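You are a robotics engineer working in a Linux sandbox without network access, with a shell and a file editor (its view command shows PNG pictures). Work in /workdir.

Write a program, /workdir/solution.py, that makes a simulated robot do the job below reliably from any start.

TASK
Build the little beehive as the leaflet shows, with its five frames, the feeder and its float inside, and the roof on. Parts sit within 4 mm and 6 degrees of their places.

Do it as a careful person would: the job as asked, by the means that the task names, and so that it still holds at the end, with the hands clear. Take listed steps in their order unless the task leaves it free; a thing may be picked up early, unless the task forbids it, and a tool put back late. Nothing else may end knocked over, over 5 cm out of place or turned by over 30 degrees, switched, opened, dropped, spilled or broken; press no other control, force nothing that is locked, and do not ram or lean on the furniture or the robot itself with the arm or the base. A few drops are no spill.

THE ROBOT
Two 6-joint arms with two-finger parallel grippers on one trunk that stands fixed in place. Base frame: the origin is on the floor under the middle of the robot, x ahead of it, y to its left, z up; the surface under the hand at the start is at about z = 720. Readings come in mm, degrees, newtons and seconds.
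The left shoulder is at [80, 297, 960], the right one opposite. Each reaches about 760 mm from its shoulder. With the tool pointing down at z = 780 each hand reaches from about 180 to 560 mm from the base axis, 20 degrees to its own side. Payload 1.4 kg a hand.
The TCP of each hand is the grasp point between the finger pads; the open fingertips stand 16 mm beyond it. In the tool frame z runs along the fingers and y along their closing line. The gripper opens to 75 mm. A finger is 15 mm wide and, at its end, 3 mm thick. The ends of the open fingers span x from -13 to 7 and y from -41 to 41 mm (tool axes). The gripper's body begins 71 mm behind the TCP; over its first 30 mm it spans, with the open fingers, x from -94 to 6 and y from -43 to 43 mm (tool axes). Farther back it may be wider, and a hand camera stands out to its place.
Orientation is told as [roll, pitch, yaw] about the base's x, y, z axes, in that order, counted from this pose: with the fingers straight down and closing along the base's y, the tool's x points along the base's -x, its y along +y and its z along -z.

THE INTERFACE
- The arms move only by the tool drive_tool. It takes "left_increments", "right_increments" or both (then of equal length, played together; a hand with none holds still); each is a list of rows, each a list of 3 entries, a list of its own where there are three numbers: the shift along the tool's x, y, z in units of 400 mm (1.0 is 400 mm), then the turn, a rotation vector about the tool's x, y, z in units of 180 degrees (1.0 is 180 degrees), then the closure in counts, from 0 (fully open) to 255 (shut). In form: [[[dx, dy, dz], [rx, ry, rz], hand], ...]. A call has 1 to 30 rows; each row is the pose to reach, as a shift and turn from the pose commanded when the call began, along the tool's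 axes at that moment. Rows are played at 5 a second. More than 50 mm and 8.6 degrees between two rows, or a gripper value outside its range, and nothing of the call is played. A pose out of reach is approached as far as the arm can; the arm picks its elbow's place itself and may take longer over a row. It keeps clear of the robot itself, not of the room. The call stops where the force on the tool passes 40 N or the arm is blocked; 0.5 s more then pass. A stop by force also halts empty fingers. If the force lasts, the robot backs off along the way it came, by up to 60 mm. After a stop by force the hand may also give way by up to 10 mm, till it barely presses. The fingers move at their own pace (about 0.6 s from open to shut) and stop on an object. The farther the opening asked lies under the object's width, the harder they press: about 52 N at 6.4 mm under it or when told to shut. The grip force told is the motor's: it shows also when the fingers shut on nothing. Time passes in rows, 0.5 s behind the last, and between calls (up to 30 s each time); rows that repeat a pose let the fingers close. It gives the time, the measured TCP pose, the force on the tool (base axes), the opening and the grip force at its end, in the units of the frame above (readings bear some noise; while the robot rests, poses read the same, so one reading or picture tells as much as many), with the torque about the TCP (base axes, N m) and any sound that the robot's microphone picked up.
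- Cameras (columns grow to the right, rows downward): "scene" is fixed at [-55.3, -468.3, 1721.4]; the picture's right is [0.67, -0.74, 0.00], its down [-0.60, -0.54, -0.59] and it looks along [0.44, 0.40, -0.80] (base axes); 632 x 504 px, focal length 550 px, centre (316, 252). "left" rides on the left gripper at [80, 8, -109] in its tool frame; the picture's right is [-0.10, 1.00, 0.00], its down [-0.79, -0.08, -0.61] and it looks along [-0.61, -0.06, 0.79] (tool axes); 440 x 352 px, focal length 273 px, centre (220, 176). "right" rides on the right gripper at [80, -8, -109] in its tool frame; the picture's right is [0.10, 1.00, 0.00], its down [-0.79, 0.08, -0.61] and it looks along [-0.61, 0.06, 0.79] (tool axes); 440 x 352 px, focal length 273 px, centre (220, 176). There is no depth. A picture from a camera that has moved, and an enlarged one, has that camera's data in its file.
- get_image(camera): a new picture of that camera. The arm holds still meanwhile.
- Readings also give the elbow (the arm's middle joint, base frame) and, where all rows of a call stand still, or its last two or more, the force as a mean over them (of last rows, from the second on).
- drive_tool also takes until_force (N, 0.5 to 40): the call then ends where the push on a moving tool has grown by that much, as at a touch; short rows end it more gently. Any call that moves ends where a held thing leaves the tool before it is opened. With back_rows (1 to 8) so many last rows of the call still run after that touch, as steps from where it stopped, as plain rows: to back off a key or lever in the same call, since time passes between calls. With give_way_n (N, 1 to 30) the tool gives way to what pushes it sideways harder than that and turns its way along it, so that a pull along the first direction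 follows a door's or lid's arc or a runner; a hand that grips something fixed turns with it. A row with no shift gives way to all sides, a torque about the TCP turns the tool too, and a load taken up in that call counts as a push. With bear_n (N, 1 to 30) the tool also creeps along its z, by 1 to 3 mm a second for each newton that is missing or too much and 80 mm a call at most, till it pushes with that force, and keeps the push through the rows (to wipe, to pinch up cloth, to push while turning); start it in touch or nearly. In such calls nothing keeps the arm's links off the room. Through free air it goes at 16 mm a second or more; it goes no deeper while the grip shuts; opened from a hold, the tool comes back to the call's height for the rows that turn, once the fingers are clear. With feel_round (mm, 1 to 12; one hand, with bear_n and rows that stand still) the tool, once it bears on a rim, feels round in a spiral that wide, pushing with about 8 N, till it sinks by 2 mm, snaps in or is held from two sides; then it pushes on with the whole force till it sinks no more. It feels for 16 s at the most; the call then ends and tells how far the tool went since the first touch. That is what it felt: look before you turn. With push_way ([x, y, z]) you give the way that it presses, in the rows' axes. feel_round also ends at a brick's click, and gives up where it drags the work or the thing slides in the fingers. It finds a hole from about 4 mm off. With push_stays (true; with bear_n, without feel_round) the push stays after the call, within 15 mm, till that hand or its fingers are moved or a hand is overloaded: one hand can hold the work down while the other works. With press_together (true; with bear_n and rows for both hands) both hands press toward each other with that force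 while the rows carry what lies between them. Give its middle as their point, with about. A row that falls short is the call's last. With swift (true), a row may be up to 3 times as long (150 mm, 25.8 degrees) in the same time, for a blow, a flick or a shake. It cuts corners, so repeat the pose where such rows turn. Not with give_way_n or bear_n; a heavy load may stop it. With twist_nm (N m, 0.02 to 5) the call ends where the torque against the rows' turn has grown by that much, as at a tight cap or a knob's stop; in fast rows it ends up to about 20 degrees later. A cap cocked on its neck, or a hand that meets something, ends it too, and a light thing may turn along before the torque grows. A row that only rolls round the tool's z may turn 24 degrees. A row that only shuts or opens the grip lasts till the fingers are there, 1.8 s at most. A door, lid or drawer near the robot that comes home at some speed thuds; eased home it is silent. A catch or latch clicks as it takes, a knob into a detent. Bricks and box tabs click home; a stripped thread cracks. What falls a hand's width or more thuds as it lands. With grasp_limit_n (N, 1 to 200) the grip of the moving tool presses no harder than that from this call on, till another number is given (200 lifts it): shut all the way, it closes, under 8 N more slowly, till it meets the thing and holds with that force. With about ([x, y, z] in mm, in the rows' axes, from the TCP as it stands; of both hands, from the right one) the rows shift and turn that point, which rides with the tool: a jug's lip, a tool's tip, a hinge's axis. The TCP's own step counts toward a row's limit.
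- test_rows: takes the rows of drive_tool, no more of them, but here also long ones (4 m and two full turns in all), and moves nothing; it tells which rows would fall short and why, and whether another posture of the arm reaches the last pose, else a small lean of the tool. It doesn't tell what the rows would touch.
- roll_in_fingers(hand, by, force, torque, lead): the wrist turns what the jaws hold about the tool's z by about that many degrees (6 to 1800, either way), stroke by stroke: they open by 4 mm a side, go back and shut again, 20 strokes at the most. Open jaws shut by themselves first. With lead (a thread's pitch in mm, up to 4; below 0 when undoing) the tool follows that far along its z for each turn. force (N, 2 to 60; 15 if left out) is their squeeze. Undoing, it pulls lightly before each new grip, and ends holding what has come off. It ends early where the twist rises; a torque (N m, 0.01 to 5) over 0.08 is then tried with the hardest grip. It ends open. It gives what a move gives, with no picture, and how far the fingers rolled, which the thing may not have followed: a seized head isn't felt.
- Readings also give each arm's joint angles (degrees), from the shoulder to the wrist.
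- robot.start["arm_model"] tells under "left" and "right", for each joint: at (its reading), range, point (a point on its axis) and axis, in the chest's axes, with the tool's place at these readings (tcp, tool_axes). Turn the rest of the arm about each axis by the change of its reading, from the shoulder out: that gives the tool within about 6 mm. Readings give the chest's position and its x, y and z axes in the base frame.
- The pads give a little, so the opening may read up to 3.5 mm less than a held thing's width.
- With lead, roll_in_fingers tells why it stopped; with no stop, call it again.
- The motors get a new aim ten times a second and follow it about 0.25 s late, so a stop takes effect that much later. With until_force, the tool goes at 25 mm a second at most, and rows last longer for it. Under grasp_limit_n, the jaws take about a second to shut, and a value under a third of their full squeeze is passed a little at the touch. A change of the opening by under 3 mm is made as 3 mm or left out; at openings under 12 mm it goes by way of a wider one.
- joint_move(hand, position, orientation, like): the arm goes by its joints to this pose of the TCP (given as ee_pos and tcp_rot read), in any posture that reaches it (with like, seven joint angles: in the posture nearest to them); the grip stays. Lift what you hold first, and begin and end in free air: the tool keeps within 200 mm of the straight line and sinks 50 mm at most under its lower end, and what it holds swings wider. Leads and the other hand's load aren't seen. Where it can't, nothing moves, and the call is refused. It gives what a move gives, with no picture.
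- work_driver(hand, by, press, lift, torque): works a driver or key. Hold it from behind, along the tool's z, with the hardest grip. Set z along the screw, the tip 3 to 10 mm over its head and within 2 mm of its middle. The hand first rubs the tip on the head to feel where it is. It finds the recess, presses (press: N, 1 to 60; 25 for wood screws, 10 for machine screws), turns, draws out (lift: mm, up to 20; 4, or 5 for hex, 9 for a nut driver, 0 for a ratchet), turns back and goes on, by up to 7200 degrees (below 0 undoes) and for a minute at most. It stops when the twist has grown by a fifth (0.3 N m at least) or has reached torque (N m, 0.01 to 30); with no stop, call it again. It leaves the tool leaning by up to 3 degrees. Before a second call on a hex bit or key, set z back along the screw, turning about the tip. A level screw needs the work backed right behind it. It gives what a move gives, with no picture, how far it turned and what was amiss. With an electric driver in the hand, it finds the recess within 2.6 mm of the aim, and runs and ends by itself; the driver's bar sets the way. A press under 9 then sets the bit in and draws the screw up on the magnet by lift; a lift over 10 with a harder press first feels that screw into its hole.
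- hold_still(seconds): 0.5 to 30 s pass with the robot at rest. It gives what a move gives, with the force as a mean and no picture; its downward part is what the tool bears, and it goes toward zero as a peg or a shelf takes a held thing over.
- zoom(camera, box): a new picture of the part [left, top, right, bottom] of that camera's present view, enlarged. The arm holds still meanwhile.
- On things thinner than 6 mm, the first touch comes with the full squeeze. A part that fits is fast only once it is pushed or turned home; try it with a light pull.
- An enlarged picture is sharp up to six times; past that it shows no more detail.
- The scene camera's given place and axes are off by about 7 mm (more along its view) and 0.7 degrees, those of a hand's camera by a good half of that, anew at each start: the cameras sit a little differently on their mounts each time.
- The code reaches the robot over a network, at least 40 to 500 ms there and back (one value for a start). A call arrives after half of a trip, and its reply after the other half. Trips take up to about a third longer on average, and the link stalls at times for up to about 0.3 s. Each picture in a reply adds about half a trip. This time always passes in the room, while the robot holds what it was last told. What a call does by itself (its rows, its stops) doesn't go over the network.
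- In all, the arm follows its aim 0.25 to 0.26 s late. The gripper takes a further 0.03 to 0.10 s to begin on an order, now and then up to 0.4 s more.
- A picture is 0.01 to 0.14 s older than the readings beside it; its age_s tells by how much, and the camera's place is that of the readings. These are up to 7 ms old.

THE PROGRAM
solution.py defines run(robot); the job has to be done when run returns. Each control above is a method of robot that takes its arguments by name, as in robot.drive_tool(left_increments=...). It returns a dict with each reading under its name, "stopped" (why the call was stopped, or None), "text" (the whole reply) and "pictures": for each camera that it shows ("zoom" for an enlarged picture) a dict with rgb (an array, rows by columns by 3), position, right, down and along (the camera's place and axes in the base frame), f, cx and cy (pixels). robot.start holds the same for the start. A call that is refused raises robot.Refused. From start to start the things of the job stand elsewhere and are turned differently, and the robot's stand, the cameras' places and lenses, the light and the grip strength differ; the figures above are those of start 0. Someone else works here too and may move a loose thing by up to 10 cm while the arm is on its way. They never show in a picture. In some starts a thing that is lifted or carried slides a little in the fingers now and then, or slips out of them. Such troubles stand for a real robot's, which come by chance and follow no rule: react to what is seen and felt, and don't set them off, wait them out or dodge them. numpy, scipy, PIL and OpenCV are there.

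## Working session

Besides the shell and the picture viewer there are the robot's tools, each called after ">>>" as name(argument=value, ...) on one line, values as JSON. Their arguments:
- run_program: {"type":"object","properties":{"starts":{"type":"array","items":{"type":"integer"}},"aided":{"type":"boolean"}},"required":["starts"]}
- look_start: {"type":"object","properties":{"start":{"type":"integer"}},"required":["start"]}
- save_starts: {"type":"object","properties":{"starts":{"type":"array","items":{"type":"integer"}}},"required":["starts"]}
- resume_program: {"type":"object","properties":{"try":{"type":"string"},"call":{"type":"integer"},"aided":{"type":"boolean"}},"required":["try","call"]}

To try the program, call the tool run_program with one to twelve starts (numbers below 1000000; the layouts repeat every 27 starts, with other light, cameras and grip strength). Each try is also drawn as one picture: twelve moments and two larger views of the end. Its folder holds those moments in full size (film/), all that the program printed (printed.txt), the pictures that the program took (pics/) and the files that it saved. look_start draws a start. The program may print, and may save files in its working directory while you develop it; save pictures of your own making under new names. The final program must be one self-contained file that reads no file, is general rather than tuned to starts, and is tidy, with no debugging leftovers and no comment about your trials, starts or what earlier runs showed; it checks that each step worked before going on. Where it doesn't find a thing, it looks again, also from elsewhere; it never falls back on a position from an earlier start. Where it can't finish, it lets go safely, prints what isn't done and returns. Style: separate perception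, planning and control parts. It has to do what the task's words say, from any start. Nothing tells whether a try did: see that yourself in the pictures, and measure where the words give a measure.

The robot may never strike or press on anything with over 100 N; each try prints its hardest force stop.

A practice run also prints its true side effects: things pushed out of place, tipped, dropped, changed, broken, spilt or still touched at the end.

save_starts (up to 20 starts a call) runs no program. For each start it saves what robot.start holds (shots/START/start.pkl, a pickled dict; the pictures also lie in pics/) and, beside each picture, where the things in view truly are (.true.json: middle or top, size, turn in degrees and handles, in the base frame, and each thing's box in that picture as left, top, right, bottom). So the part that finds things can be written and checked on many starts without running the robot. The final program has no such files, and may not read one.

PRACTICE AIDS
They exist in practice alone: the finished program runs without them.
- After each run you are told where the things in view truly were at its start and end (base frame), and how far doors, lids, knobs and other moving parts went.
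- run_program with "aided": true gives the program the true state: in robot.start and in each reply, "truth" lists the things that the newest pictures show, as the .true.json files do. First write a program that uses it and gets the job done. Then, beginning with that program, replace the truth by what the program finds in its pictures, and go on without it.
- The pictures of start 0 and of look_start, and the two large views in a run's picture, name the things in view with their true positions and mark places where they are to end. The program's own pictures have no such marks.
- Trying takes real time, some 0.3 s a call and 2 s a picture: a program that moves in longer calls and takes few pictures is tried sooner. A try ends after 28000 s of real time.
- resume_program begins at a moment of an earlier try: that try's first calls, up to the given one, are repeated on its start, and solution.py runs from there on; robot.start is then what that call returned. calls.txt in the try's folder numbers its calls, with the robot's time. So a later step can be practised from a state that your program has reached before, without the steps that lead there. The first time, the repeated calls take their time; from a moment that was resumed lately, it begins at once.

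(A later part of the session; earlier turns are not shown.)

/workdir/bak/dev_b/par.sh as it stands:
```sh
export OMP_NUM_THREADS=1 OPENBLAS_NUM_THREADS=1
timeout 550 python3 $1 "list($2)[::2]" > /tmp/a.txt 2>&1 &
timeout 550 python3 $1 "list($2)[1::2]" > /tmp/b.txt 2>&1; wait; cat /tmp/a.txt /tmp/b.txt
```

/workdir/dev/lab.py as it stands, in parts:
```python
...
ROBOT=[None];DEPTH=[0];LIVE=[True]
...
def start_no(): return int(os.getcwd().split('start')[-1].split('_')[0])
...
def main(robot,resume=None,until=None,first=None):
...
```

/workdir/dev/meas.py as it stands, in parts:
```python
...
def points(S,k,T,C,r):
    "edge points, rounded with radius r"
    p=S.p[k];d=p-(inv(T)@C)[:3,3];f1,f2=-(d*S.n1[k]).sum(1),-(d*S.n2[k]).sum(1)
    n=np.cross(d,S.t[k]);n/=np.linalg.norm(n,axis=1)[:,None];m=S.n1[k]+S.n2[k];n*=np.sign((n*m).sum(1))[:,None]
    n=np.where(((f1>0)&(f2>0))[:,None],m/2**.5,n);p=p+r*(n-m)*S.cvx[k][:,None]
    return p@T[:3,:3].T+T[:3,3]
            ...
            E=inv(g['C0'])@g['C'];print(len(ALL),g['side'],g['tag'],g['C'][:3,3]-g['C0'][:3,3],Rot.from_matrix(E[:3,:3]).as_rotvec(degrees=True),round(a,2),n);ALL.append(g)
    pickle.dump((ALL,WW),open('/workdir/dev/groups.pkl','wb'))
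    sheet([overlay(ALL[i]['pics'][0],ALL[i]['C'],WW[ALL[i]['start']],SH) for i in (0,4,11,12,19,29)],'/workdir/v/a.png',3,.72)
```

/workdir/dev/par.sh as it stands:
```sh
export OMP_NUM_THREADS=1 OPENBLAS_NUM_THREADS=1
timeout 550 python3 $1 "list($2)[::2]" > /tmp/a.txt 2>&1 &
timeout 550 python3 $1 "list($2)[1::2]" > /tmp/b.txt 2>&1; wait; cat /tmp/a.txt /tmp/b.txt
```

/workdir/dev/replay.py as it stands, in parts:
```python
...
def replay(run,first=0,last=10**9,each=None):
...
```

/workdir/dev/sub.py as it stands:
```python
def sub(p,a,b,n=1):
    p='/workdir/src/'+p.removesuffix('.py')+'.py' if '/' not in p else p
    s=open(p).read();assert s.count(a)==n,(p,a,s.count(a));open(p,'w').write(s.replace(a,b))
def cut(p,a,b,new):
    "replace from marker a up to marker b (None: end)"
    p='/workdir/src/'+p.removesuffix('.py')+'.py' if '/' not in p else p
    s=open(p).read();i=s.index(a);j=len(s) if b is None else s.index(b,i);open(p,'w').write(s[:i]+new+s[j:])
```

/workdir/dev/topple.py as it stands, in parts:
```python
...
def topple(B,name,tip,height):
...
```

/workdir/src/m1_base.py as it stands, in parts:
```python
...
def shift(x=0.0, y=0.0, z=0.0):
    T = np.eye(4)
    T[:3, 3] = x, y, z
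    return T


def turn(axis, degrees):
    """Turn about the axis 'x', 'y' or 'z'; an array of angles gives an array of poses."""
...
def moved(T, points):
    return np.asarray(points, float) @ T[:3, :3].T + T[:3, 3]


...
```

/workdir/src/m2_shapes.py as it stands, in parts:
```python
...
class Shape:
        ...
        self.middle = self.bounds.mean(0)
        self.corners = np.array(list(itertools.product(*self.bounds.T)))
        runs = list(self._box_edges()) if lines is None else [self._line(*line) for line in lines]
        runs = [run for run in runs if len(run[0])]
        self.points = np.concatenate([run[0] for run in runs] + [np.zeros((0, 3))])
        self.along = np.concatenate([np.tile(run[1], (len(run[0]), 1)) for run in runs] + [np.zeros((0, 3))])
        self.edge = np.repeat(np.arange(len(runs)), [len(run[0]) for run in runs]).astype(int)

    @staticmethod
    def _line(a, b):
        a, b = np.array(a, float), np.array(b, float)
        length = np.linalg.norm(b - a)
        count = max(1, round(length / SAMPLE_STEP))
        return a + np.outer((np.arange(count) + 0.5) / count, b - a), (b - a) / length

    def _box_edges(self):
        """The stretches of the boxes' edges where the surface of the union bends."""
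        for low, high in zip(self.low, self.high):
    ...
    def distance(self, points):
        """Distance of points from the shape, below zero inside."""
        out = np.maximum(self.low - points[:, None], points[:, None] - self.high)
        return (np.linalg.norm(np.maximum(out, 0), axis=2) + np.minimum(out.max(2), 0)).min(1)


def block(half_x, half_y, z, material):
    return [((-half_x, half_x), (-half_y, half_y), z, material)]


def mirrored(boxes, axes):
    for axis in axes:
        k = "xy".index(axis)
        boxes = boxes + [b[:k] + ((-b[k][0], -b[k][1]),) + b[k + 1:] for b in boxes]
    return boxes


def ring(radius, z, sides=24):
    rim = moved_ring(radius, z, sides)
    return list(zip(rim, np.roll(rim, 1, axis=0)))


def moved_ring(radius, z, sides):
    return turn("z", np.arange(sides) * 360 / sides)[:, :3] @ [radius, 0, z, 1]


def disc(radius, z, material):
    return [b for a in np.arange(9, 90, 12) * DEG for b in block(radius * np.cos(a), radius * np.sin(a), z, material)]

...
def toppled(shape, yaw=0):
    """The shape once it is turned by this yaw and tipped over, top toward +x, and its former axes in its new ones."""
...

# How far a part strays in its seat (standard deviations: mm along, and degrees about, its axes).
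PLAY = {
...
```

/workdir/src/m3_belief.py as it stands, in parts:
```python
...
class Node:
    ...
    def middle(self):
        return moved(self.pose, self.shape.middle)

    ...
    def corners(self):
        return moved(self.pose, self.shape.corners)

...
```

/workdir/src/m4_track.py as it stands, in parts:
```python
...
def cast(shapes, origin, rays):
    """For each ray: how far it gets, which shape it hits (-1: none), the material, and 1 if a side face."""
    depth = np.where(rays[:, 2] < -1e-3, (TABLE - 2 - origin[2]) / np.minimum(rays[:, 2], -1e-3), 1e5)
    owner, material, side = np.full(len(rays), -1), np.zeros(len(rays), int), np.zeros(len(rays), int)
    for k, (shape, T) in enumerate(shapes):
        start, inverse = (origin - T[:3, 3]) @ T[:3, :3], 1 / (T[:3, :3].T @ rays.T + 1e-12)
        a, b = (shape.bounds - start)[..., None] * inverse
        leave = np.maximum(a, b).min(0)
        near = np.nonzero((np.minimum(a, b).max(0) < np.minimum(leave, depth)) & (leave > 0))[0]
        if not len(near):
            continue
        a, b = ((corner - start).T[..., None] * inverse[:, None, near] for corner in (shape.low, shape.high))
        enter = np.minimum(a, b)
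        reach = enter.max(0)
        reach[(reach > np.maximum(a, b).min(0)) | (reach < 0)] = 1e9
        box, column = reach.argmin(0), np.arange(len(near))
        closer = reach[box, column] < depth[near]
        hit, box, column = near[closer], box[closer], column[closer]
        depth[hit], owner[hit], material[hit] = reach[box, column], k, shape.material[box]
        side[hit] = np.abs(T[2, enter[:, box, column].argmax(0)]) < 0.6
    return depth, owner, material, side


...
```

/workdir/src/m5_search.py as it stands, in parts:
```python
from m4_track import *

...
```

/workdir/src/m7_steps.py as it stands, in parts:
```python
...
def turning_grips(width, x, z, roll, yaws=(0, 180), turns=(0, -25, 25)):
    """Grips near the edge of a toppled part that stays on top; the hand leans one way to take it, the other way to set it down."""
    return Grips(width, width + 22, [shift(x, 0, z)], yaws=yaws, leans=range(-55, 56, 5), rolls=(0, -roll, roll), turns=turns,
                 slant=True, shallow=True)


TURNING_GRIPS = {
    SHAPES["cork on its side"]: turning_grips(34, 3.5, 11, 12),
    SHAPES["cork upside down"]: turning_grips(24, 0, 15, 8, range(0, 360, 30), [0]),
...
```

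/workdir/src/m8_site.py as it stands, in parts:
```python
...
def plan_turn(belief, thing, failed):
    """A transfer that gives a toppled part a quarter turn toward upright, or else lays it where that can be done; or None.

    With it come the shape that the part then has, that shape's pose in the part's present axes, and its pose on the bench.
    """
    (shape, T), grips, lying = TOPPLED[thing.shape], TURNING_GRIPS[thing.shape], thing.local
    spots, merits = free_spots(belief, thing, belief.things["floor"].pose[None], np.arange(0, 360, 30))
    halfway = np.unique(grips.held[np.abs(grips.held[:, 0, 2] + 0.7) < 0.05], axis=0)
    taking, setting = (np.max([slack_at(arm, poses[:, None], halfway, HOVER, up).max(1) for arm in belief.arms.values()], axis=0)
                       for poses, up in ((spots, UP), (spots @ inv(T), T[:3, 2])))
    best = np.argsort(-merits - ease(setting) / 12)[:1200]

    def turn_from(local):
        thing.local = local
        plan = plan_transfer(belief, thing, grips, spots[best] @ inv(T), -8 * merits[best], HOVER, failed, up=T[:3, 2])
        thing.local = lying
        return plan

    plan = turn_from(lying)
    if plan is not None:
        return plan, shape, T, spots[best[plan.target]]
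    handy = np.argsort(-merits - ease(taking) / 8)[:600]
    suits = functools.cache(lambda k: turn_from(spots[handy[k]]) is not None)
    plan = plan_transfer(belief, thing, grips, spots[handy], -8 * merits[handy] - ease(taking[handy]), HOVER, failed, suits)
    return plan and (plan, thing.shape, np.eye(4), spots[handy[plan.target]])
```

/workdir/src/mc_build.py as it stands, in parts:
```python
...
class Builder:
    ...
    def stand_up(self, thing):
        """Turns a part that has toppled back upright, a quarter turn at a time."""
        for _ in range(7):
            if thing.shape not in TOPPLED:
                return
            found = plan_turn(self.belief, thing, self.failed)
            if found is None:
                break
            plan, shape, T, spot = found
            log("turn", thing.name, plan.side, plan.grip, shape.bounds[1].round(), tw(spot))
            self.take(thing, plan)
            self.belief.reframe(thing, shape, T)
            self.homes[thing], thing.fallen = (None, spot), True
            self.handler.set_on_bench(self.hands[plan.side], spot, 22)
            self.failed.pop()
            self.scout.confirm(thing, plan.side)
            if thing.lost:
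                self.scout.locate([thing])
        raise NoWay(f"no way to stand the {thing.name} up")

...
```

```bash
cd /workdir; cat src/m6_plan.py; sed -n 1,150p src/m8_site.py
```

```text
from m5_search import *

# ======================================================================================
# Planning 1: ways and viewpoints that are within reach and clear of everything
# ======================================================================================


def surface_points(shape, spacing):
    points = []
    for low, high in zip(shape.low, shape.high):
        grid = np.array(list(itertools.product(*(np.linspace(a, b, int(np.ceil((b - a) / spacing)) + 1) for a, b in zip(low, high)))))
        points.append(grid[((grid == low) | (grid == high)).any(1)])
    return np.concatenate(points)


FINGER_POINTS = {sign: surface_points(shape, 12) for sign, shape in FINGERS.items()}
PALM_POINTS = surface_points(PALM, 18)
LINK_POINTS = {k: surface_points(LINKS[k], 30) for k in (2, 3)}
SKIN = {shape: surface_points(shape, 9) for shape in SHAPES.values()}


def hand_points(opening):
    return np.concatenate([PALM_POINTS] + [FINGER_POINTS[sign] + [0, sign * opening / 2, 0] for sign in (-1, 1)])


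def clearance(points, shapes, most=40.0):
    """Least distance of the points from the shapes, up to most."""
    low, high = points.min(0), points.max(0)
    for shape, T in shapes:
        corners = moved(T, shape.corners)
        reach = max(most, 0)
        if (corners.min(0) < high + reach).all() and (corners.max(0) > low - reach).all():
            local = (points - T[:3, 3]) @ T[:3, :3]
            near = local[((local > shape.bounds[0] - reach) & (local < shape.bounds[1] + reach)).all(1)]
            if len(near):
                most = min(most, shape.distance(near).min())
    return most


def joint_way(side, start, goal):
    """Tool poses on the straight way in joint space, without the start."""
    a, b = joint_angles(side, start), joint_angles(side, goal)
    count = int(np.ceil(max(np.abs(b - a).max() / 4, gap(start, goal)[0] / 25, 1)))
    return [tool_at(side, a + (b - a) * k / count) for k in range(1, count)] + [goal]


def highest(arm, tool, height):
    """The tool raised straight up to this height, as far as the arm reaches."""
    rises = np.arange(10, height - tool[2, 3] + 10, 10)
    return lifted(tool, max(itertools.takewhile(lambda rise: arm.slack(lifted(tool, rise)) > 2, rises), default=0))


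def tucked(side, pan, roll=0.0):
    """The hand high and near the shoulder."""
    return tool_at(side, [pan, -5, 80, 75, 0, roll])


PARKED = {"left": tucked("left", 70), "right": tucked("right", -70)}
TABLE_TOP = (Shape([((-500, 1500), (-1500, 1500), (0, TABLE), "table")], []), np.eye(4))
UNSEEN = Shape([((-500, 1500), (-1500, 1500), (0, TABLE + 150), "table"), ((520, 1500), (-1500, 1500), (0, TABLE + 320), "table")], [])


def surroundings(belief):
    """The fixed things that the belief doesn't hold; the leaflet can't stand where a small part lies."""
    rack = belief.things["runner rack"]
    if rack.lost:
        return TRUNK[1:] + [(UNSEEN, np.eye(4))]
    small = [thing for thing in belief.known() if thing.name in SMALL and thing.parent is None]
    behind = max([0] + [thing.corners[:, 0].max() + 10 - rack.pose[0, 3] - BACKDROP.low[0, 0] for thing in small])
    return TRUNK[1:] + [(BACKDROP, rack.pose @ shift(behind))]


class Space:
    """What one arm, with its opening and a load in a grasp, has to keep clear of."""

    ARM_GAP = 42.0  # the robot lets its arms come no nearer to each other than about this

    def __init__(self, belief, side, opening, load=None, grasp=None, ignore=()):
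        self.side, self.arm = side, belief.arms[side]
        carried = [] if load is None else belief.family(load)
        self.fixed = [TABLE_TOP] + surroundings(belief)
        self.fixed += [(thing.shape, thing.pose) for thing in belief.known() if thing not in carried and thing not in ignore]
        self.other_arm = [part for arm in belief.arms.values() if arm is not self.arm for part in arm.shapes()]
        self.bare_hand = hand_points(opening)
        self.hand = np.concatenate([self.bare_hand] + [moved(inv(load.pose @ grasp) @ thing.pose, SKIN[thing.shape]) for thing in carried])

    def points(self, tool):
        links = link_poses(shift(*SHOULDER[self.side]), joint_angles(self.side, tool))
        return np.concatenate([moved(tool, self.hand)] + [moved(links[k], local) for k, local in LINK_POINTS.items()])

    def room(self, tool, most=40.0):
        points = self.points(tool)
        room = min(clearance(points, self.fixed, most), clearance(points, self.other_arm, most + self.ARM_GAP) - self.ARM_GAP)
        if clearance(points[:len(self.hand)], TRUNK) < 40:  # the robot guards its trunk by where it reads its hand to be
            room = min(room, clearance(moved(self.arm.command_for(tool), self.bare_hand), TRUNK, most + 4) - 4)
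        return room

    def alone(self):
        """The same space, once the other arm has made way."""
        self.other_arm = []
        return self

    def _is_clear(self, way, margin):
        """Whether the way keeps a margin, which may be small only straight above its two ends."""
        along = np.r_[0, np.cumsum([np.linalg.norm((b - a)[:2, 3]) + 2 * gap(a, b)[1] for a, b in zip(way, way[1:])])]
        needed = np.minimum(self.room(way[0], 5) + 0.15 * along, self.room(way[-1], 5) + 0.15 * (along[-1] - along))
        order = np.argsort(np.abs(along - along[-1] / 2))
        return all(self.room(way[k], margin + 1) > min(needed[k] - 1.5, margin) for k in order)

    def _tucked_near(self, tool):
        pan, *_, roll = joint_angles(self.side, tool)
        return tucked(self.side, max(pan, -55) if self.side == "left" else min(pan, 55), roll)

    def _detours(self, start, goal, persistent):
        """Poses to pass through, and the margin to keep: the plainest first, and in the end some at random."""
        for height, tucks in ((0, 0), (900, 0), (940, 0), (990, 0), (990, 1), (990, 2), (990, 3), (0, 1), (0, 3)):
            up, down = highest(self.arm, start, height), highest(self.arm, goal, height)
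            yield [up] + [self._tucked_near(T) for bit, T in ((1, up), (2, down)) if tucks & bit] + [down], 16
        up, down = highest(self.arm, start, 990), highest(self.arm, goal, 990)
        ends = joint_angles(self.side, np.array([up, down]))
        for pan, rest in ((1, 0), (0, 1), (0.5, 0), (0.5, 1), (1, 0.4)):
            yield [up, tool_at(self.side, ends[0] + (ends[1] - ends[0]) * np.r_[pan, [rest] * 5]), down], 16
        chance = np.random.default_rng(0)
        for _ in range(150 * persistent):
            up, down = (highest(self.arm, T, T[2, 3] + chance.uniform(0, 150)) for T in (start, goal))
            ends = joint_angles(self.side, np.array([up, down]))
            via = chance.dirichlet((1, 1)) @ ends + chance.normal((0, -10, -5, 0, 0, 0), 18)
            yield [up, tool_at(self.side, np.clip(via, JOINT_LOW + 8, JOINT_HIGH - 8)), down], 9

    def route(self, start, goal, persistent=False):
        """Tool poses from the start to the goal, or None."""
        for stops, margin in self._detours(start, goal, persistent):
            way = [start] + between(start, stops[0], 20, 5)
            way += [T for a, b in zip(stops, stops[1:]) for T in joint_way(self.side, a, b)] + between(stops[-1], goal, 20, 5)
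            if (slack(joint_angles(self.side, np.array(stops[1:-1]).reshape(-1, 4, 4))) > 0).all() and self._is_clear(way, margin):
                return way[1:]
        return None


def viewpoints(belief, side, target, distance, elevation, bearing=None):
    """Tool poses from which the hand camera sees the target past the fingers, the best suited first."""
    arm = belief.arms[side]
    toward = target - SHOULDER[side]
    yaw, lean, tilt, far = (g.ravel() for g in np.meshgrid(np.arctan2(toward[1], toward[0]) / DEG + np.arange(-105, 106, 15),
                                                           np.arange(-40, 61, 10), np.arange(-45, 46, 15), distance * np.array([0.8, 1, 1.2, 1.45])))
    tools = turn("z", yaw) @ turn("x", tilt) @ turn("y", -lean) @ DOWN
    rays = (tools @ arm.mount)[:, :3, :3] @ (np.array([0, -0.3, 1]) / np.hypot(0.3, 1))
    cameras = target - rays * far[:, None]
    tools[:, :3, 3] = cameras - (tools @ arm.mount)[:, :3, 3]
    room = arm.slack(tools)
    cost = np.abs(np.arcsin(-rays[:, 2]) / DEG - elevation) + 40 * np.abs(np.log(far / distance)) + 0.05 * np.abs(tilt) - 0.3 * np.minimum(room, 20)
    if bearing is not None:
        cost += 0.5 * np.abs((np.arctan2(rays[:, 1], rays[:, 0]) / DEG - bearing + 180) % 360 - 180)
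    in_sight = cast(TRUNK, target, -rays)[1] < 0
    # With the wrist close above the shoulder, the readings tell too little about the arm's posture.
    unfolded = np.linalg.norm((tools @ [-HAND_OFFSET, 0, -HAND, 1])[:, :2] - SHOULDER[side][:2], axis=1) > 70
    good = (room > 6) & in_sight & unfolded & (tools[:, 2, 3] > TABLE + 190)
    return tools[good][np.argsort(cost[good])]


def arm_shapes(side, tool, opening):
    """What an arm takes up at this tool pose."""
    links = link_poses(shift(*SHOULDER[side]), joint_angles(side, tool))
    return hand_shapes(tool, opening) + [(shape, links[k]) for k, shape in LINKS.items()]


class Stage:
    """A part in a hand at the poses where it matters most, as the other hand's camera would see it."""

    IN_FINGERS = spread((3, 0.3, 3), (0.3, 4, 0.3))

    def __init__(self, belief, side, thing, grasp, poses, opening):
        still = [(other.shape, other.pose) for other in belief.known() if thing not in other.line] + TRUNK
        self.shape, self.grasp, self.poses = thing.shape, grasp, poses
        self.scenes = [still + [(thing.shape, pose)] + arm_shapes(side, pose @ grasp, opening) for pose in poses]
        self.middle = np.mean([moved(pose, thing.shape.middle) for pose in poses], axis=0)

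    def vagueness(self, eye):
        """How unsure (mm) the part's corners stay when it is seen from this point."""
        every = max(1, len(self.shape.points) // 150)
        points, along = self.shape.points[::every], self.shape.along[::every]
        corners = np.concatenate([adjoint(shift(*-corner) @ self.grasp)[:3] for corner in self.shape.corners])
        total = 0.0
        for pose, shapes in zip(self.poses, self.scenes):
            rays = moved(pose, points) - eye
            across = np.cross(rays @ pose[:3, :3], along) / np.linalg.norm(rays, axis=1)[:, None]
            rows = np.c_[across, np.cross(points, across)][cast(shapes, eye, rays)[0] > 0.996] @ adjoint(self.grasp)
            cov = np.linalg.inv(np.diag(self.IN_FINGERS ** -2.0) + 0.3 * every * rows.T @ rows)
            total += np.sqrt(((corners @ cov) * corners).sum(1).max())
        return total / len(self.poses)
from m7_steps import *

# ======================================================================================
# Planning 3: where the hive should stand. No one site suits both arms for every step,
# so the hive is slid on the bench when the steps to come are easier elsewhere.
# ======================================================================================

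OUTLINE = np.array([T[:2, 3] for a, b in itertools.pairwise(
    [(-117, 87), (117, 87), (117, -87), (70, -87), (70, -125), (-70, -125), (-70, -87), (-117, -87), (-117, 87)])
    for T in between(shift(*a), shift(*b), 10, 1)])
HAND_CORNERS = np.array([(x, y, z) for x, half, z in ((-94, 44, -62), (9, 44, -62), (-94, 44, -105), (9, 44, -105),
                                                       (-150, 36, -130), (-150, 36, -200), (102, 24, -103))
                         for y in (-half, half)], float)


def ground_distance(points, thing):
    """Distance on the table from points to a thing's outline, below zero inside."""
    T, (low, high) = thing.pose, thing.shape.bounds[:, :2]
    local = (points - T[:2, 3]) @ T[:2, :2]
    x, y = np.moveaxis(np.maximum(low - local, local - high), -1, 0)
    return np.hypot(np.maximum(x, 0), np.maximum(y, 0)) + np.minimum(np.maximum(x, y), 0)


def bench_limits(belief):
    """Least and greatest x at which something may stand."""
    x = belief.things["runner rack"].pose[0, 3]
    return max(PLATFORM_FRONT + 10, x + BENCH_FRONT), x + BACKDROP.low[0, 0]


def room_to_ends(belief, outlines):
    """How far outlines stay from the bench's nearer end."""
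    y = outlines[..., 1] - belief.things["runner rack"].pose[1, 3]
    return np.minimum(y - BENCH_ENDS[0], BENCH_ENDS[1] - y).min(-1)


def bystanders(belief, but):
    return [thing for thing in belief.known() if thing.parent is None and thing is not but and thing.shape is not PLATFORM]


class Sites:
    """A grid of poses to which the hive could be slid; the first is where it stands.

    Shunned gives, for each part, the sites at which no way was found for it.
    """

    MARGIN, MOVE_COST, LATER_MOVE_COST, ASIDE_COST = 6.0, 0.7, 2.5, 0.8

    def __init__(self, belief, shunned):
        self.belief, self.shunned = belief, shunned
        floor = belief.things["floor"]
        near, far = bench_limits(belief)
        x, y = floor.pose[:2, 3]
        xs = np.arange(min(np.ceil((near + 60 - x) / 15), 0), max((far - 80 - x) / 15, 0) + 0.1)
        cells = np.array(sorted(itertools.product(xs, range(-32, 33), range(36)), key=any), int)
        poses = on_table(x + 15 * cells[:, 0], y + 10 * cells[:, 1], yaw_of(floor.pose) + 10 * cells[:, 2])
        large = [thing for thing in bystanders(belief, floor) if thing.name not in SMALL]
        roomy = np.min([ground_distance(poses[:, :2, 3], thing) for thing in large], axis=0) > 80
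        cells, poses = cells[roomy], poses[roomy]
        outlines = OUTLINE @ poses[:, :2, :2].transpose(0, 2, 1) + poses[:, None, :2, 3]
        rooms = [ground_distance(outlines, thing).min(1) for thing in large]
        rooms += [outlines[..., 0].min(1) - max(PLATFORM_FRONT + 10, near - 30), far - outlines[..., 0].max(1), room_to_ends(belief, outlines)]
        free = np.all([room >= min(self.MARGIN, room[0]) for room in rooms], axis=0)
        self.cells, self.poses, self.room = cells[free], poses[free], np.min(rooms, axis=0)[free]
        self.small = {thing: ground_distance(outlines[free], thing).min(1) for thing in bystanders(belief, floor) if thing.name in SMALL}

    def _ways(self, staying):
        """Cost of the way to each site past these small things, and each site's forerunner on it."""
        index = {cell: k for k, cell in enumerate(map(tuple, self.cells))
                 if all(self.small[thing][k] >= min(10, self.small[thing][0]) for thing in staying)}
        moves = [move for move in itertools.product((-1, 0, 1), repeat=3) if move > (0, 0, 0)]
        links = [(k, index[cell], np.linalg.norm([15 * dx, 10 * dy, 20 * da])) for (x, y, a), k in index.items()
                 for dx, dy, da in moves for cell in [(x + dx, y + dy, (a + da) % 36)] if cell in index]
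        a, b, length = np.array(links + [(0, 0, 0)]).T
        a, b = a.astype(int), b.astype(int)
        tightness = 1 + (np.maximum(22 - np.min([self.room] + [self.small[thing] for thing in staying], axis=0), 0) / 10) ** 2
        graph = sparse.coo_matrix((length * (tightness[a] + tightness[b]) / 2000, (a, b)), (len(self.cells),) * 2)
        return csgraph.dijkstra(graph, directed=False, indices=0, return_predecessors=True)

    def _leaves_room(self, thing, grips, chosen):
        """For each site and each of the chosen grips: whether the hand gets at the thing past the hive."""
        hand, room = hand_points(grips.opening)[::7], np.ones((len(self.poses), len(chosen)), bool)
        for k, tool in enumerate(thing.pose @ grips.open[chosen]):
            points = np.r_[moved(tool, hand), moved(grips.back(tool, HOVER), hand)]
            points = points[points[:, 2] < TABLE + POST_TOP + (35 if thing.name in ("cork", "roof") else 12), :2]
            near = np.linalg.norm(self.poses[:, :2, 3] - tool[:2, 3], axis=1) < 310
            local = np.abs((points - self.poses[near, None, :2, 3]) @ self.poses[near, :2, :2])
            room[near, k] = ((local[..., 0] > 125) | (local[..., 1] > 95)).all(1)
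        return room

    def _ease_of_placing(self, step, side, chosen):
        """For each site and each of the chosen grips: the slack at the part's entry, with the best spin."""
        obstacles = surroundings(self.belief) + TRUNK[:1]
        if step.name == "entrance block":
            obstacles += [(thing.shape, thing.pose) for thing in self.belief.known() if thing.line[-1].name == "frame rack"]
        best = np.full((len(self.poses), len(chosen)), -np.inf)
        for spin, fitting in zip(step.spins, step.fitting):
            entries, grasps = (self.poses @ step.entry @ spin)[:, None], step.grips.held[chosen]
            slack = np.where(fitting[chosen], slack_at(self.belief.arms[side], entries, grasps, step.stroke), -np.inf)
            site, grip = np.nonzero(slack > np.maximum(best, 0))
            goals = entries[site, 0] @ grasps[grip]
            corners = HAND_CORNERS @ goals[:, :3, :3].transpose(0, 2, 1) + goals[:, None, :3, 3]
            corners[..., :2] += SWAY * entries[site, :, :2, 2]
            for shape, T in obstacles:
                local = moved(inv(T), corners)
                near = np.nonzero(((local > shape.bounds[0] - 12) & (local < shape.bounds[1] + 12)).all(2).any(1))[0]
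                hit = near[((local[near, :, None] > shape.low - 12) & (local[near, :, None] < shape.high + 12)).all(3).any((1, 2))]
                slack[site[hit], grip[hit]] = -np.inf
            best = np.maximum(best, slack)
        return best

    def _strains(self, step, gone):
        """How awkward a step is at each site (0 if easy, about 1 if just possible): as its part lies, and if it is set aside now."""
        belief, thing, grips = self.belief, self.belief.things[step.name], step.grips
        direct, aside, fetchable = np.zeros((3, len(self.poses)))
        for side, free, slack, costs in grasps_at_hand(belief, thing, grips, gone):
            kept = np.argsort(costs - ease(slack))[:50]
            eases = ease(np.minimum(slack[kept], self._ease_of_placing(step, side, free[kept]))) - 0.5 * costs[kept]
            direct = np.maximum(direct, np.where(self._leaves_room(thing, grips, free[kept]), eases, 0).max(1))
        if thing.name in SMALL or (thing.name in ROUGH_GRIPS and direct.max() < 3):
            rough = ROUGH_GRIPS[thing.name]
            for side, free, _, _ in grasps_at_hand(belief, thing, rough, gone):
                plain = np.argsort(grips.costs)[:36]
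                aside = np.maximum(aside, (ease(self._ease_of_placing(step, side, plain)) - 0.5 * grips.costs[plain]).max(1))
                fetchable += self._leaves_room(thing, rough, free[::1 + len(free) // 60]).any(1)
        wanted = min(10.0, max(direct.max(), aside.max()))
        direct, aside = (np.where(best > min(3.0, 0.7 * wanted), (np.maximum(wanted - best, 0) / 7) ** 2, 50.0) for best in (direct, aside))
        shunned = np.zeros(len(self.poses), bool)
        for k, site in enumerate(self.shunned[step.name]):
            shunned |= np.linalg.norm((self.poses - site)[:, :2] @ [[90, 0], [0, 0], [0, 0], [0, 1]], axis=(1, 2)) < 30 + 15 * k
        at_hand = thing in self.small and not shunned[0] and any(grasps_at_hand(belief, thing, ROUGH_GRIPS[thing.name]))
        return np.minimum(direct, aside + self.ASIDE_COST + 50 * (fetchable == 0)) + 50 * shunned, aside + 50 * (not at_hand)

    def choose(self, steps):
        """The poses along which to slide the hive before these steps, and the small things to set aside first."""
        things = [self.belief.things[step.name] for step in steps]
        hive = self.belief.family(self.belief.things["floor"])
        strains = [self._strains(step, hive + things[:k]) for k, step in enumerate(steps)]
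        plans = []
        for aside in itertools.chain(*(itertools.combinations(self.small, count) for count in range(len(self.small) + 1))):
            cost, forerunner = self._ways([thing for thing in self.small if thing not in aside])
            later = np.zeros(len(self.poses))
            for thing, strain in zip(things[::-1], strains[::-1]):
                here = strain[thing in aside] + later
                later = np.minimum(here, (here + 0.5 * cost).min() + self.LATER_MOVE_COST * (4 if thing.name in ("cork", "roof") else 1))
            cost = cost + here + self.MOVE_COST * (cost > 0) + self.ASIDE_COST * len(aside)
            plans.append((cost.min(), cost.argmin(), forerunner, aside))
        _, site, forerunner, aside = min(plans, key=lambda plan: plan[0])
        path = [site]
        while path[0]:
            path.insert(0, forerunner[path[0]])
```

```bash
cd /workdir; cp -r src bak/src_l; grep -n "TOPPLED\|\.lines\|toppled(" src/*.py dev/lab.py dev/fake.py dev/t42.py; cat dev/sub.py; cat dev/t42.py; sed -n '/^class Node/,/^class /p' src/m3_belief.py | head -60; sed -n '/def reframe/,/^$/p' src/m3_belief.py
```

```text
src/m2_shapes.py:35:        self.lines, corners = lines, np.array([b[:3] for b in boxes], float)
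src/m2_shapes.py:144:def toppled(shape, yaw=0):
src/m2_shapes.py:150:    return Shape(boxes, None if shape.lines is None else moved(T, shape.lines)), T
src/m2_shapes.py:158:        SHAPES[name], T = toppled(SHAPES[before], yaw)
src/m2_shapes.py:162:TOPPLED = dict(add_rests())
src/m5_search.py:247:                   for guess in search.best_near(spot, range(0, 360, 15) if shape in TOPPLED else yaws)]
src/m8_site.py:213:    (shape, T), grips, lying = TOPPLED[thing.shape], TURNING_GRIPS[thing.shape], thing.local
src/mc_build.py:261:            if thing.shape not in TOPPLED:
src/mc_build.py:304:        if not guesses or thing.shape in TOPPLED:
dev/lab.py:87:        t.fallen=getattr(t,'fallen',False);same=[s for s in TOPPLED if t.name in SMALL and len(s.low)==len(t.shape.low) and np.allclose(s.low,t.shape.low)]
dev/t42.py:6:    for name in [n for n in SHAPES if SHAPES[n] in TOPPLED]:
def sub(p,a,b,n=1):
    p='/workdir/src/'+p.removesuffix('.py')+'.py' if '/' not in p else p
    s=open(p).read();assert s.count(a)==n,(p,a,s.count(a));open(p,'w').write(s.replace(a,b))
def cut(p,a,b,new):
    "replace from marker a up to marker b (None: end)"
    p='/workdir/src/'+p.removesuffix('.py')+'.py' if '/' not in p else p
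    s=open(p).read();i=s.index(a);j=len(s) if b is None else s.index(b,i);open(p,'w').write(s[:i]+new+s[j:])
"t42.py seeds: plans for standing toppled parts up from random places"
from fake import *
builtins.log=lambda *a:None
for seed in eval(sys.argv[1]):
    B,r,XY=setup(seed);b=B.belief;rng=np.random.default_rng(seed);out=[]
    for name in [n for n in SHAPES if SHAPES[n] in TOPPLED]:
        t=b.things['cork' if 'cork' in name else 'entrance block'];old=t.shape,t.local;t.shape=SHAPES[name]
        for _ in range(99):
            t.local=on_table(*(old[1][:2,3]+rng.normal(size=2)*40),rng.uniform(0,360))
            if min(ground_distance(t.corners[:,:2],o).min() for o in bystanders(b,t))>3 and t.middle[0]>max(182,XY[0]-230): break
        t0=time.time();p=plan_turn(b,t,[])
        lean=lambda T:np.degrees(np.arccos(-T[2,2]))
        out.append('%s: %s %.0fs'%(name[-8:],'NONE at %s'%np.r_[t.local[:2,3],yaw_of(t.local)].round() if p is None else ('lay' if p[1] is t.shape else 'turn')+' %.0f>%.0f'%(lean(p[0].way[0]),lean(p[0].way[-1])),time.time()-t0))
        t.shape,t.local=old
    print(seed,'; '.join(out),flush=True)
class Node:
    """A pose that is counted from a parent: another node, an arm's tool, or the base frame (None)."""

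    def __init__(self, name, shape, parent, local, index):
        self.name, self.shape, self.parent, self.local, self.index = name, shape, parent, local, index
        self.lost = self.fallen = False

    @property
    def pose(self):
        return self.local if self.parent is None else self.parent.pose @ self.local

    @property
    def middle(self):
        return moved(self.pose, self.shape.middle)

    @property
    def corners(self):
        return moved(self.pose, self.shape.corners)

    @property
    def line(self):
        """This node and the nodes that it rides on."""
        return [self] + (self.parent.line if isinstance(self.parent, Node) else [])

    def jacobian(self, size):
        J = np.zeros((6, size)) if self.parent is None else self.parent.jacobian(size)
        J[:, self.index] += adjoint(self.pose)
        return J


class ArmModel:
    def reframe(self, thing, shape, T):
        """From now on the thing is counted as this shape, which stands so in its present axes."""
        F = np.eye(len(self.cov))
        F[thing.index, thing.index] = adjoint(inv(T))
        self.cov, thing.shape, thing.local = F @ self.cov @ F.T, shape, thing.local @ T
```

```bash
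cd /workdir; python3 - <<'E'
import sys;sys.path.insert(0,'/workdir/dev')
from sub import *
sub('m2_shapes','''        self.lines, corners = lines, np.array([b[:3] for b in boxes], float)
        self.low, self.high = corners.min(2), corners.max(2)
        self.material = np.array([MATERIAL[b[3]] for b in boxes])
        self.bounds = np.array([self.low.min(0), self.high.max(0)])
        self.middle = self.bounds.mean(0)
        self.corners = np.array(list(itertools.product(*self.bounds.T)))
''','''        spans = np.array([b[:3] for b in boxes], float)
        self.low, self.high = spans.min(2), spans.max(2)
        self.material = np.array([MATERIAL[b[3]] for b in boxes])
        self._enclose(np.r_[self.low, self.high])
''')
sub('m2_shapes','''    @staticmethod
    def _line(a, b):''','''    def _enclose(self, points):
        self.bounds = np.array([points.min(0), points.max(0)])
        self.middle = self.bounds.mean(0)
        self.corners = np.array(list(itertools.product(*self.bounds.T)))

    @staticmethod
    def _line(a, b):''')
sub('m2_shapes','''np.minimum(out.max(2), 0)).min(1)

''','''np.minimum(out.max(2), 0)).min(1)

    def boxed(self, T):
        """The shape that holds the boxes and its pose, if this one has pose T."""
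        return self, T


class Toppled(Shape):
    """A former shape, turned by a yaw and tipped over onto the bench with its top toward +x; axes are its former ones."""

    def __init__(self, former, tilt, yaw=0):
        T = turn("y", tilt) @ turn("z", yaw)
        self._enclose(moved(T, former.points))
        self.former, self.axes = former, shift(*-self.middle[:2], -self.bounds[0, 2]) @ T
        self.points, self.along = moved(self.axes, former.points), former.along @ T[:3, :3].T
        self.edge, self.material = former.edge, former.material
        self._enclose(self.points)

    def distance(self, points):
        return self.former.distance(moved(inv(self.axes), points))

    def boxed(self, T):
        return self.former.boxed(T @ self.axes)

''')
cut('m2_shapes','\n\ndef toppled(shape','# How far a part strays','''
# The other ways in which a small part may lie after a fall.
SHAPES["cork leaning"] = Toppled(SHAPES["cork"], 60)
SHAPES["cork on its side"] = Toppled(SHAPES["cork"], 90)
SHAPES["cork upside down"] = Toppled(SHAPES["cork on its side"], 90)
SHAPES["entrance block on end"] = Toppled(SHAPES["entrance block"], 90)
SHAPES["entrance block upside down"] = Toppled(SHAPES["entrance block on end"], 90)
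SHAPES["entrance block on its side"] = Toppled(SHAPES["entrance block on end"], 90, 90)

''')
sub('m4_track','''    for k, (shape, T) in enumerate(shapes):
        start,''','''    for k, (shape, T) in enumerate(shapes):
        shape, T = shape.boxed(T)
        start,''')
sub('m5_search','if shape in TOPPLED else','if isinstance(shape, Toppled) else')
sub('m6_plan','''    points = []
    for low, high in zip(shape.low, shape.high):''','''    points, (shape, T) = [], shape.boxed(np.eye(4))
    for low, high in zip(shape.low, shape.high):''')
sub('m6_plan','''    return np.concatenate(points)


FINGER''','''    return moved(T, np.concatenate(points))


FINGER''')
sub('m8_site','(shape, T), grips, lying = TOPPLED[thing.shape], TURNING_GRIPS[thing.shape], thing.local','shape, T, grips, lying = thing.shape.former, thing.shape.axes, TURNING_GRIPS[thing.shape], thing.local')
sub('m8_site','np.abs(grips.held[:, 0, 2] + 0.7) < 0.05]','np.abs(grips.held[:, 0, 2] + np.sqrt(0.5 - T[2, 2] / 2)) < 0.05]')
sub('m8_site','A transfer that gives a toppled part a quarter turn toward upright','A transfer that tips a toppled part back to its former shape')
sub('mc_build','if thing.shape not in TOPPLED:','if not isinstance(thing.shape, Toppled):')
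sub('mc_build','or thing.shape in TOPPLED:','or isinstance(thing.shape, Toppled):')
sub('mc_build','a quarter turn at a time','a quarter turn at a time at the most')
sub('m7_steps','''    SHAPES["cork on its side"]: turning''','''    SHAPES["cork leaning"]: turning_grips(34, 0, 12.5, 12),
    SHAPES["cork on its side"]: turning''')
sub('/workdir/dev/lab.py',"same=[s for s in TOPPLED if t.name in SMALL and len(s.low)==len(t.shape.low) and np.allclose(s.low,t.shape.low)]","same=[s for n,s in SHAPES.items() if t.name in SMALL and n.startswith(t.name) and np.allclose(s.bounds,t.shape.bounds,atol=.7) and np.allclose(s.points.mean(0),t.shape.points.mean(0),atol=1.5)]")
sub('/workdir/dev/t42.py','if SHAPES[n] in TOPPLED','if isinstance(SHAPES[n],Toppled)')
E
cd dev; OMP_NUM_THREADS=1 python3 - <<'E'
from lab import *
for n,s in SHAPES.items():
    if isinstance(s,Toppled):
        u,T=s.boxed(np.eye(4));print(n,s.bounds.round(1).tolist(),moved(T,(0,0,17.5)).round(1),SKIN[s].min(0).round(1),SKIN[s].max(0).round(1))
E
cat t39.py; sed -n 1,40p t36.py
```

```text
cork leaning [[-17.2, -16.7, 0.0], [17.2, 16.7, 36.1]] [ 3.3  0.  18.4] [-17.8 -16.8  -0.6] [17.3 16.8 36.2]
cork on its side [[-11.8, -16.7, 0.0], [11.8, 16.7, 33.4]] [ 5.4  0.  16.7] [-12.1 -16.8  -0.1] [11.9 16.8 33.5]
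cork upside down [[-16.7, -16.7, 0.0], [16.7, 16.7, 23.5]] [0.  0.  6.4] [-16.8 -16.8  -0.1] [16.8 16.8 23.9]
entrance block on end [[-14.9, -5.8, 0.0], [14.9, 5.8, 79.7]] [ 2.5  0.  39.8] [-15.   -6.   -0.1] [15.   6.  79.8]
entrance block upside down [[-39.8, -5.8, 0.0], [39.8, 5.8, 29.7]] [ 0.   0.  12.4] [-40.   -6.   -0.1] [40.   6.  29.9]
entrance block on its side [[-39.8, -14.9, 0.0], [39.8, 14.9, 11.7]] [0.  2.5 5.9] [-40.  -15.   -0.2] [40.  15.  11.9]
"t39.py run first last: replay, printing logs and small things' shares"
from replay import *
os.chdir('/tmp');builtins.log=lambda *a:print(ROBOT[0].n,*a)
def each(B,n,s,truth):
    print(n,*['%s %.2f/%d %s'%(t.name[:5],*s.seen([t]),t.middle.round()) for t in B.belief.known() if t.name in SMALL and s.seen([t])[1]],flush=True)
replay(sys.argv[1],int(sys.argv[2]),int(sys.argv[3]),each)
from replay import *
os.chdir('/tmp')
def each(B,n,s,truth):
    t=B.belief.things[sys.argv[4]];u=[x['centre'] for x in truth if x['name']==TRUE.get(t.name,t.name)]
    print(n,'%.2f/%d'%s.seen(B.belief.family(t)),t.middle.round(),u,'%.0fs'%(time.time()-t0),flush=True)
t0=time.time();builtins.log=lambda *a:print(*a)
replay(sys.argv[1],int(sys.argv[2]),int(sys.argv[3]),each)
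```

```bash
cd /workdir/dev; cat replay.py; cat > t43.py <<'E'
"t43.py run first last: replay, printing the best rating of each rest in every find"
from replay import *
os.chdir('/tmp');rows={}
def lg(*a):
    if a[0]=='rest': rows.setdefault((ROBOT[0].n,tuple(a[2])),[]).append((sum(float(v.split('/')[0]) for v in a[3].split()),a[3],a[4][[0,1,5]].round().tolist()))
builtins.log=lg
replay(sys.argv[1],int(sys.argv[2]),int(sys.argv[3]),lambda *a:None)
for k,v in rows.items(): print(k[0],[int(x) for x in k[1]],*max(v)[1:])
E
```

```text
"replays a run's belief operations with the present code: replay.py RUN [first call] [last call] [ov]"
from lab import *
def replay(run,first=0,last=10**9,each=None):
    d=folder(run);LIVE[0]=False
    cps=sorted(int(f.split('cp')[-1][:-4]) for f in glob.glob(d+'/cp*.pkl'));c0=max([c for c in cps if c<=first] or cps[:1]);B=checkpoint(run,c0)
    nodes={n.name:n for n in B.belief.nodes}
    class U(pickle.Unpickler):
        def persistent_load(s,p):
            if p[0]=='pic': return (lambda:Picture(nodes[p[1]],cv2.imdecode(np.frombuffer(p[2],np.uint8),1),p[3],p[4],np.array(p[5],np.float32)))
            return SHAPES[p[1]] if p[0]=='shape' else nodes[p[1]] if p[0]=='node' else B.belief.arms[p[1]]
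    real=lambda x:[real(y) for y in x] if isinstance(x,list) else x() if callable(x) and x.__name__=='<lambda>' else x
    o=open(d+'/ops.bin','rb');ROBOT[0]=type('R',(),{})
    while True:
        try: n,cls,name,a,k,truth=U(o).load()
        except EOFError: return B
        if n<=c0 and c0: continue
        if n>last: return B
        if name=='measure_platform': continue
        if name=='reverse': name,a='reframe',(a[0],a[0].shape,turn('z',180))
        if name in('observe','seat') and gap(a[0].pose,a[1].pose@a[2])[1]>90:
            F=np.eye(len(B.belief.cov));F[a[0].index,a[0].index]=adjoint(turn('z',180));B.belief.cov=F@B.belief.cov@F.T;a[0].local=a[0].local@turn('z',180)
        ROBOT[0].n=n;r=getattr(B.belief if cls=='Belief' else B.eyes,name)(*real(list(a)),**k)
        if name=='explain' and each: each(B,n,r,truth)
if __name__=='__main__':
    errs=[];ov='ov' in sys.argv;quiet='q' in sys.argv;os.chdir('/tmp')
    def each(B,n,sight,truth):
        if ov: pictures_seen(B.eyes,sight)
        for t in B.belief.known():
            if isinstance(t.parent,ArmModel) and len(sight.pictures)>1:
                e=true_error(B.belief,t,truth)
                if e is not None: errs.append(e)
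                if not quiet: log(t.name,t.parent.name,e,'%.2f/%d'%sight.seen([t]),'hive %.2f/%d'%sight.seen(B.belief.family(B.floor)))
    replay(sys.argv[1],*[int(x) for x in sys.argv[2:] if x.isdigit()],each=each)
    if errs: e=np.abs(errs);print(len(e),'rms',np.sqrt((e**2).mean(0)),'max',e.max(0))
```

```bash
cd /workdir/dev; export OMP_NUM_THREADS=1; (timeout 500 python3 t43.py 49.189 103 112 > /tmp/a189 2>&1; timeout 200 python3 t43.py 47 69 86 >/tmp/a47 2>&1) & timeout 500 python3 t43.py 49.191 64 70 > /tmp/a191 2>&1; wait; tail -n 20 /tmp/a189 /tmp/a191 /tmp/a47
```

```text
==> /tmp/a189 <==
95 [17, 17, 24] 0.32 0.00/15 [447.0, 84.0, 76.0]
95 [17, 17, 36] 0.32 0.00/10 [448.0, 84.0, -150.0]
95 [12, 17, 33] 0.34 0.00/9 [447.0, 86.0, -127.0]
103 [12, 17, 33] 0.40 0.79/4 [251.0, -194.0, 175.0]
105 [12, 17, 33] 0.24 0.00/7 [638.0, 185.0, 73.0]
107 [17, 17, 36] 0.29 0.57/6 [589.0, 280.0, -74.0]
107 [12, 17, 33] 0.38 0.76/7 [586.0, 280.0, 89.0]
109 [17, 17, 24] 0.82 0.77/33 [246.0, -197.0, 1.0]
109 [17, 17, 36] 0.83 0.84/38 [248.0, -195.0, -135.0]
109 [12, 17, 33] 0.78 0.88/24 [248.0, -195.0, -131.0]
112 [17, 17, 24] 0.79 0.70/71 [246.0, -196.0, 0.0]
112 [17, 17, 36] 0.83 0.81/70 [248.0, -195.0, -134.0]
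112 [12, 17, 33] 0.65 0.73/55 [249.0, -196.0, -144.0]

==> /tmp/a191 <==
67 [17, 17, 24] 0.77 0.83/13 [275.0, -73.0, 29.0]
67 [17, 17, 36] 0.73 0.79/15 [275.0, -76.0, -93.0]
67 [12, 17, 33] 0.72 0.77/9 [274.0, -79.0, 72.0]
70 [17, 17, 24] 0.64 0.80/47 [275.0, -76.0, -4.0]
70 [17, 17, 36] 0.66 0.87/53 [277.0, -76.0, -163.0]
70 [12, 17, 33] 0.63 0.67/62 [273.0, -79.0, 58.0]

==> /tmp/a47 <==
83 [17, 17, 24] 0.76 0.88/8 [478.0, -94.0, 0.0]
83 [17, 17, 36] 0.76 0.88/12 [473.0, -87.0, 125.0]
83 [12, 17, 33] 0.71 0.86/8 [472.0, -90.0, 64.0]
86 [17, 17, 24] 0.79 0.88/58 [477.0, -94.0, 4.0]
86 [17, 17, 36] 0.80 0.70/71 [478.0, -94.0, -155.0]
86 [12, 17, 33] 0.75 0.57/58 [479.0, -94.0, 169.0]
```

```bash
cd /workdir
cat >> dev/topple.py <<'E'
def cork_first(B):
    k=start_no()
    if k<216: return
    for tilt in ((70,55,45),(85,60,45),(60,50,40))[k%3]:
        n=ROBOT[0].n;topple(B,'cork',turn('y',tilt),(24,24,45)[k%3])
        if ROBOT[0].n>n: return
E
cat > solution.py <<'E'
import sys; sys.path.insert(0,'/workdir/dev')
from topple import *
def run(robot): main(robot,first=cork_first)
E
cd dev; OMP_NUM_THREADS=1 timeout 500 bash par.sh t42.py "range(20,26)" | cut -c1-330
```

```text
20  leaning: turn 25>35 1s; its side: lay 25>25 5s; ide down: lay 0>0 7s; k on end: lay 0>0 4s; ide down: lay 0>0 3s; its side: lay 5>5 2s
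22  leaning: turn 10>50 1s; its side: lay 5>5 5s; ide down: lay 30>30 7s; k on end: turn 35>55 1s; ide down: turn 20>70 1s; its side: turn 25>65 1s
24  leaning: lay 10>10 21s; its side: lay 23>20 7s; ide down: lay 17>15 10s; k on end: turn 45>45 2s; ide down: turn 20>70 1s; its side: NONE at [200. 194. 123.] 1s
21  leaning: lay 5>5 4s; its side: lay 0>0 7s; ide down: lay 10>10 11s; k on end: lay 0>0 4s; ide down: NONE at [229. 456.  67.] 1s; its side: NONE at [199. 336.   0.] 1s
23  leaning: turn 19>45 2s; its side: lay 20>20 5s; ide down: lay 10>10 6s; k on end: lay 20>20 3s; ide down: turn 20>70 1s; its side: turn 20>70 1s
25  leaning: turn 15>45 2s; its side: lay 5>5 6s; ide down: lay 10>10 6s; k on end: lay 5>5 4s; ide down: NONE at [301. 251. -76.] 1s; its side: NONE at [234. 182. 135.] 2s
```

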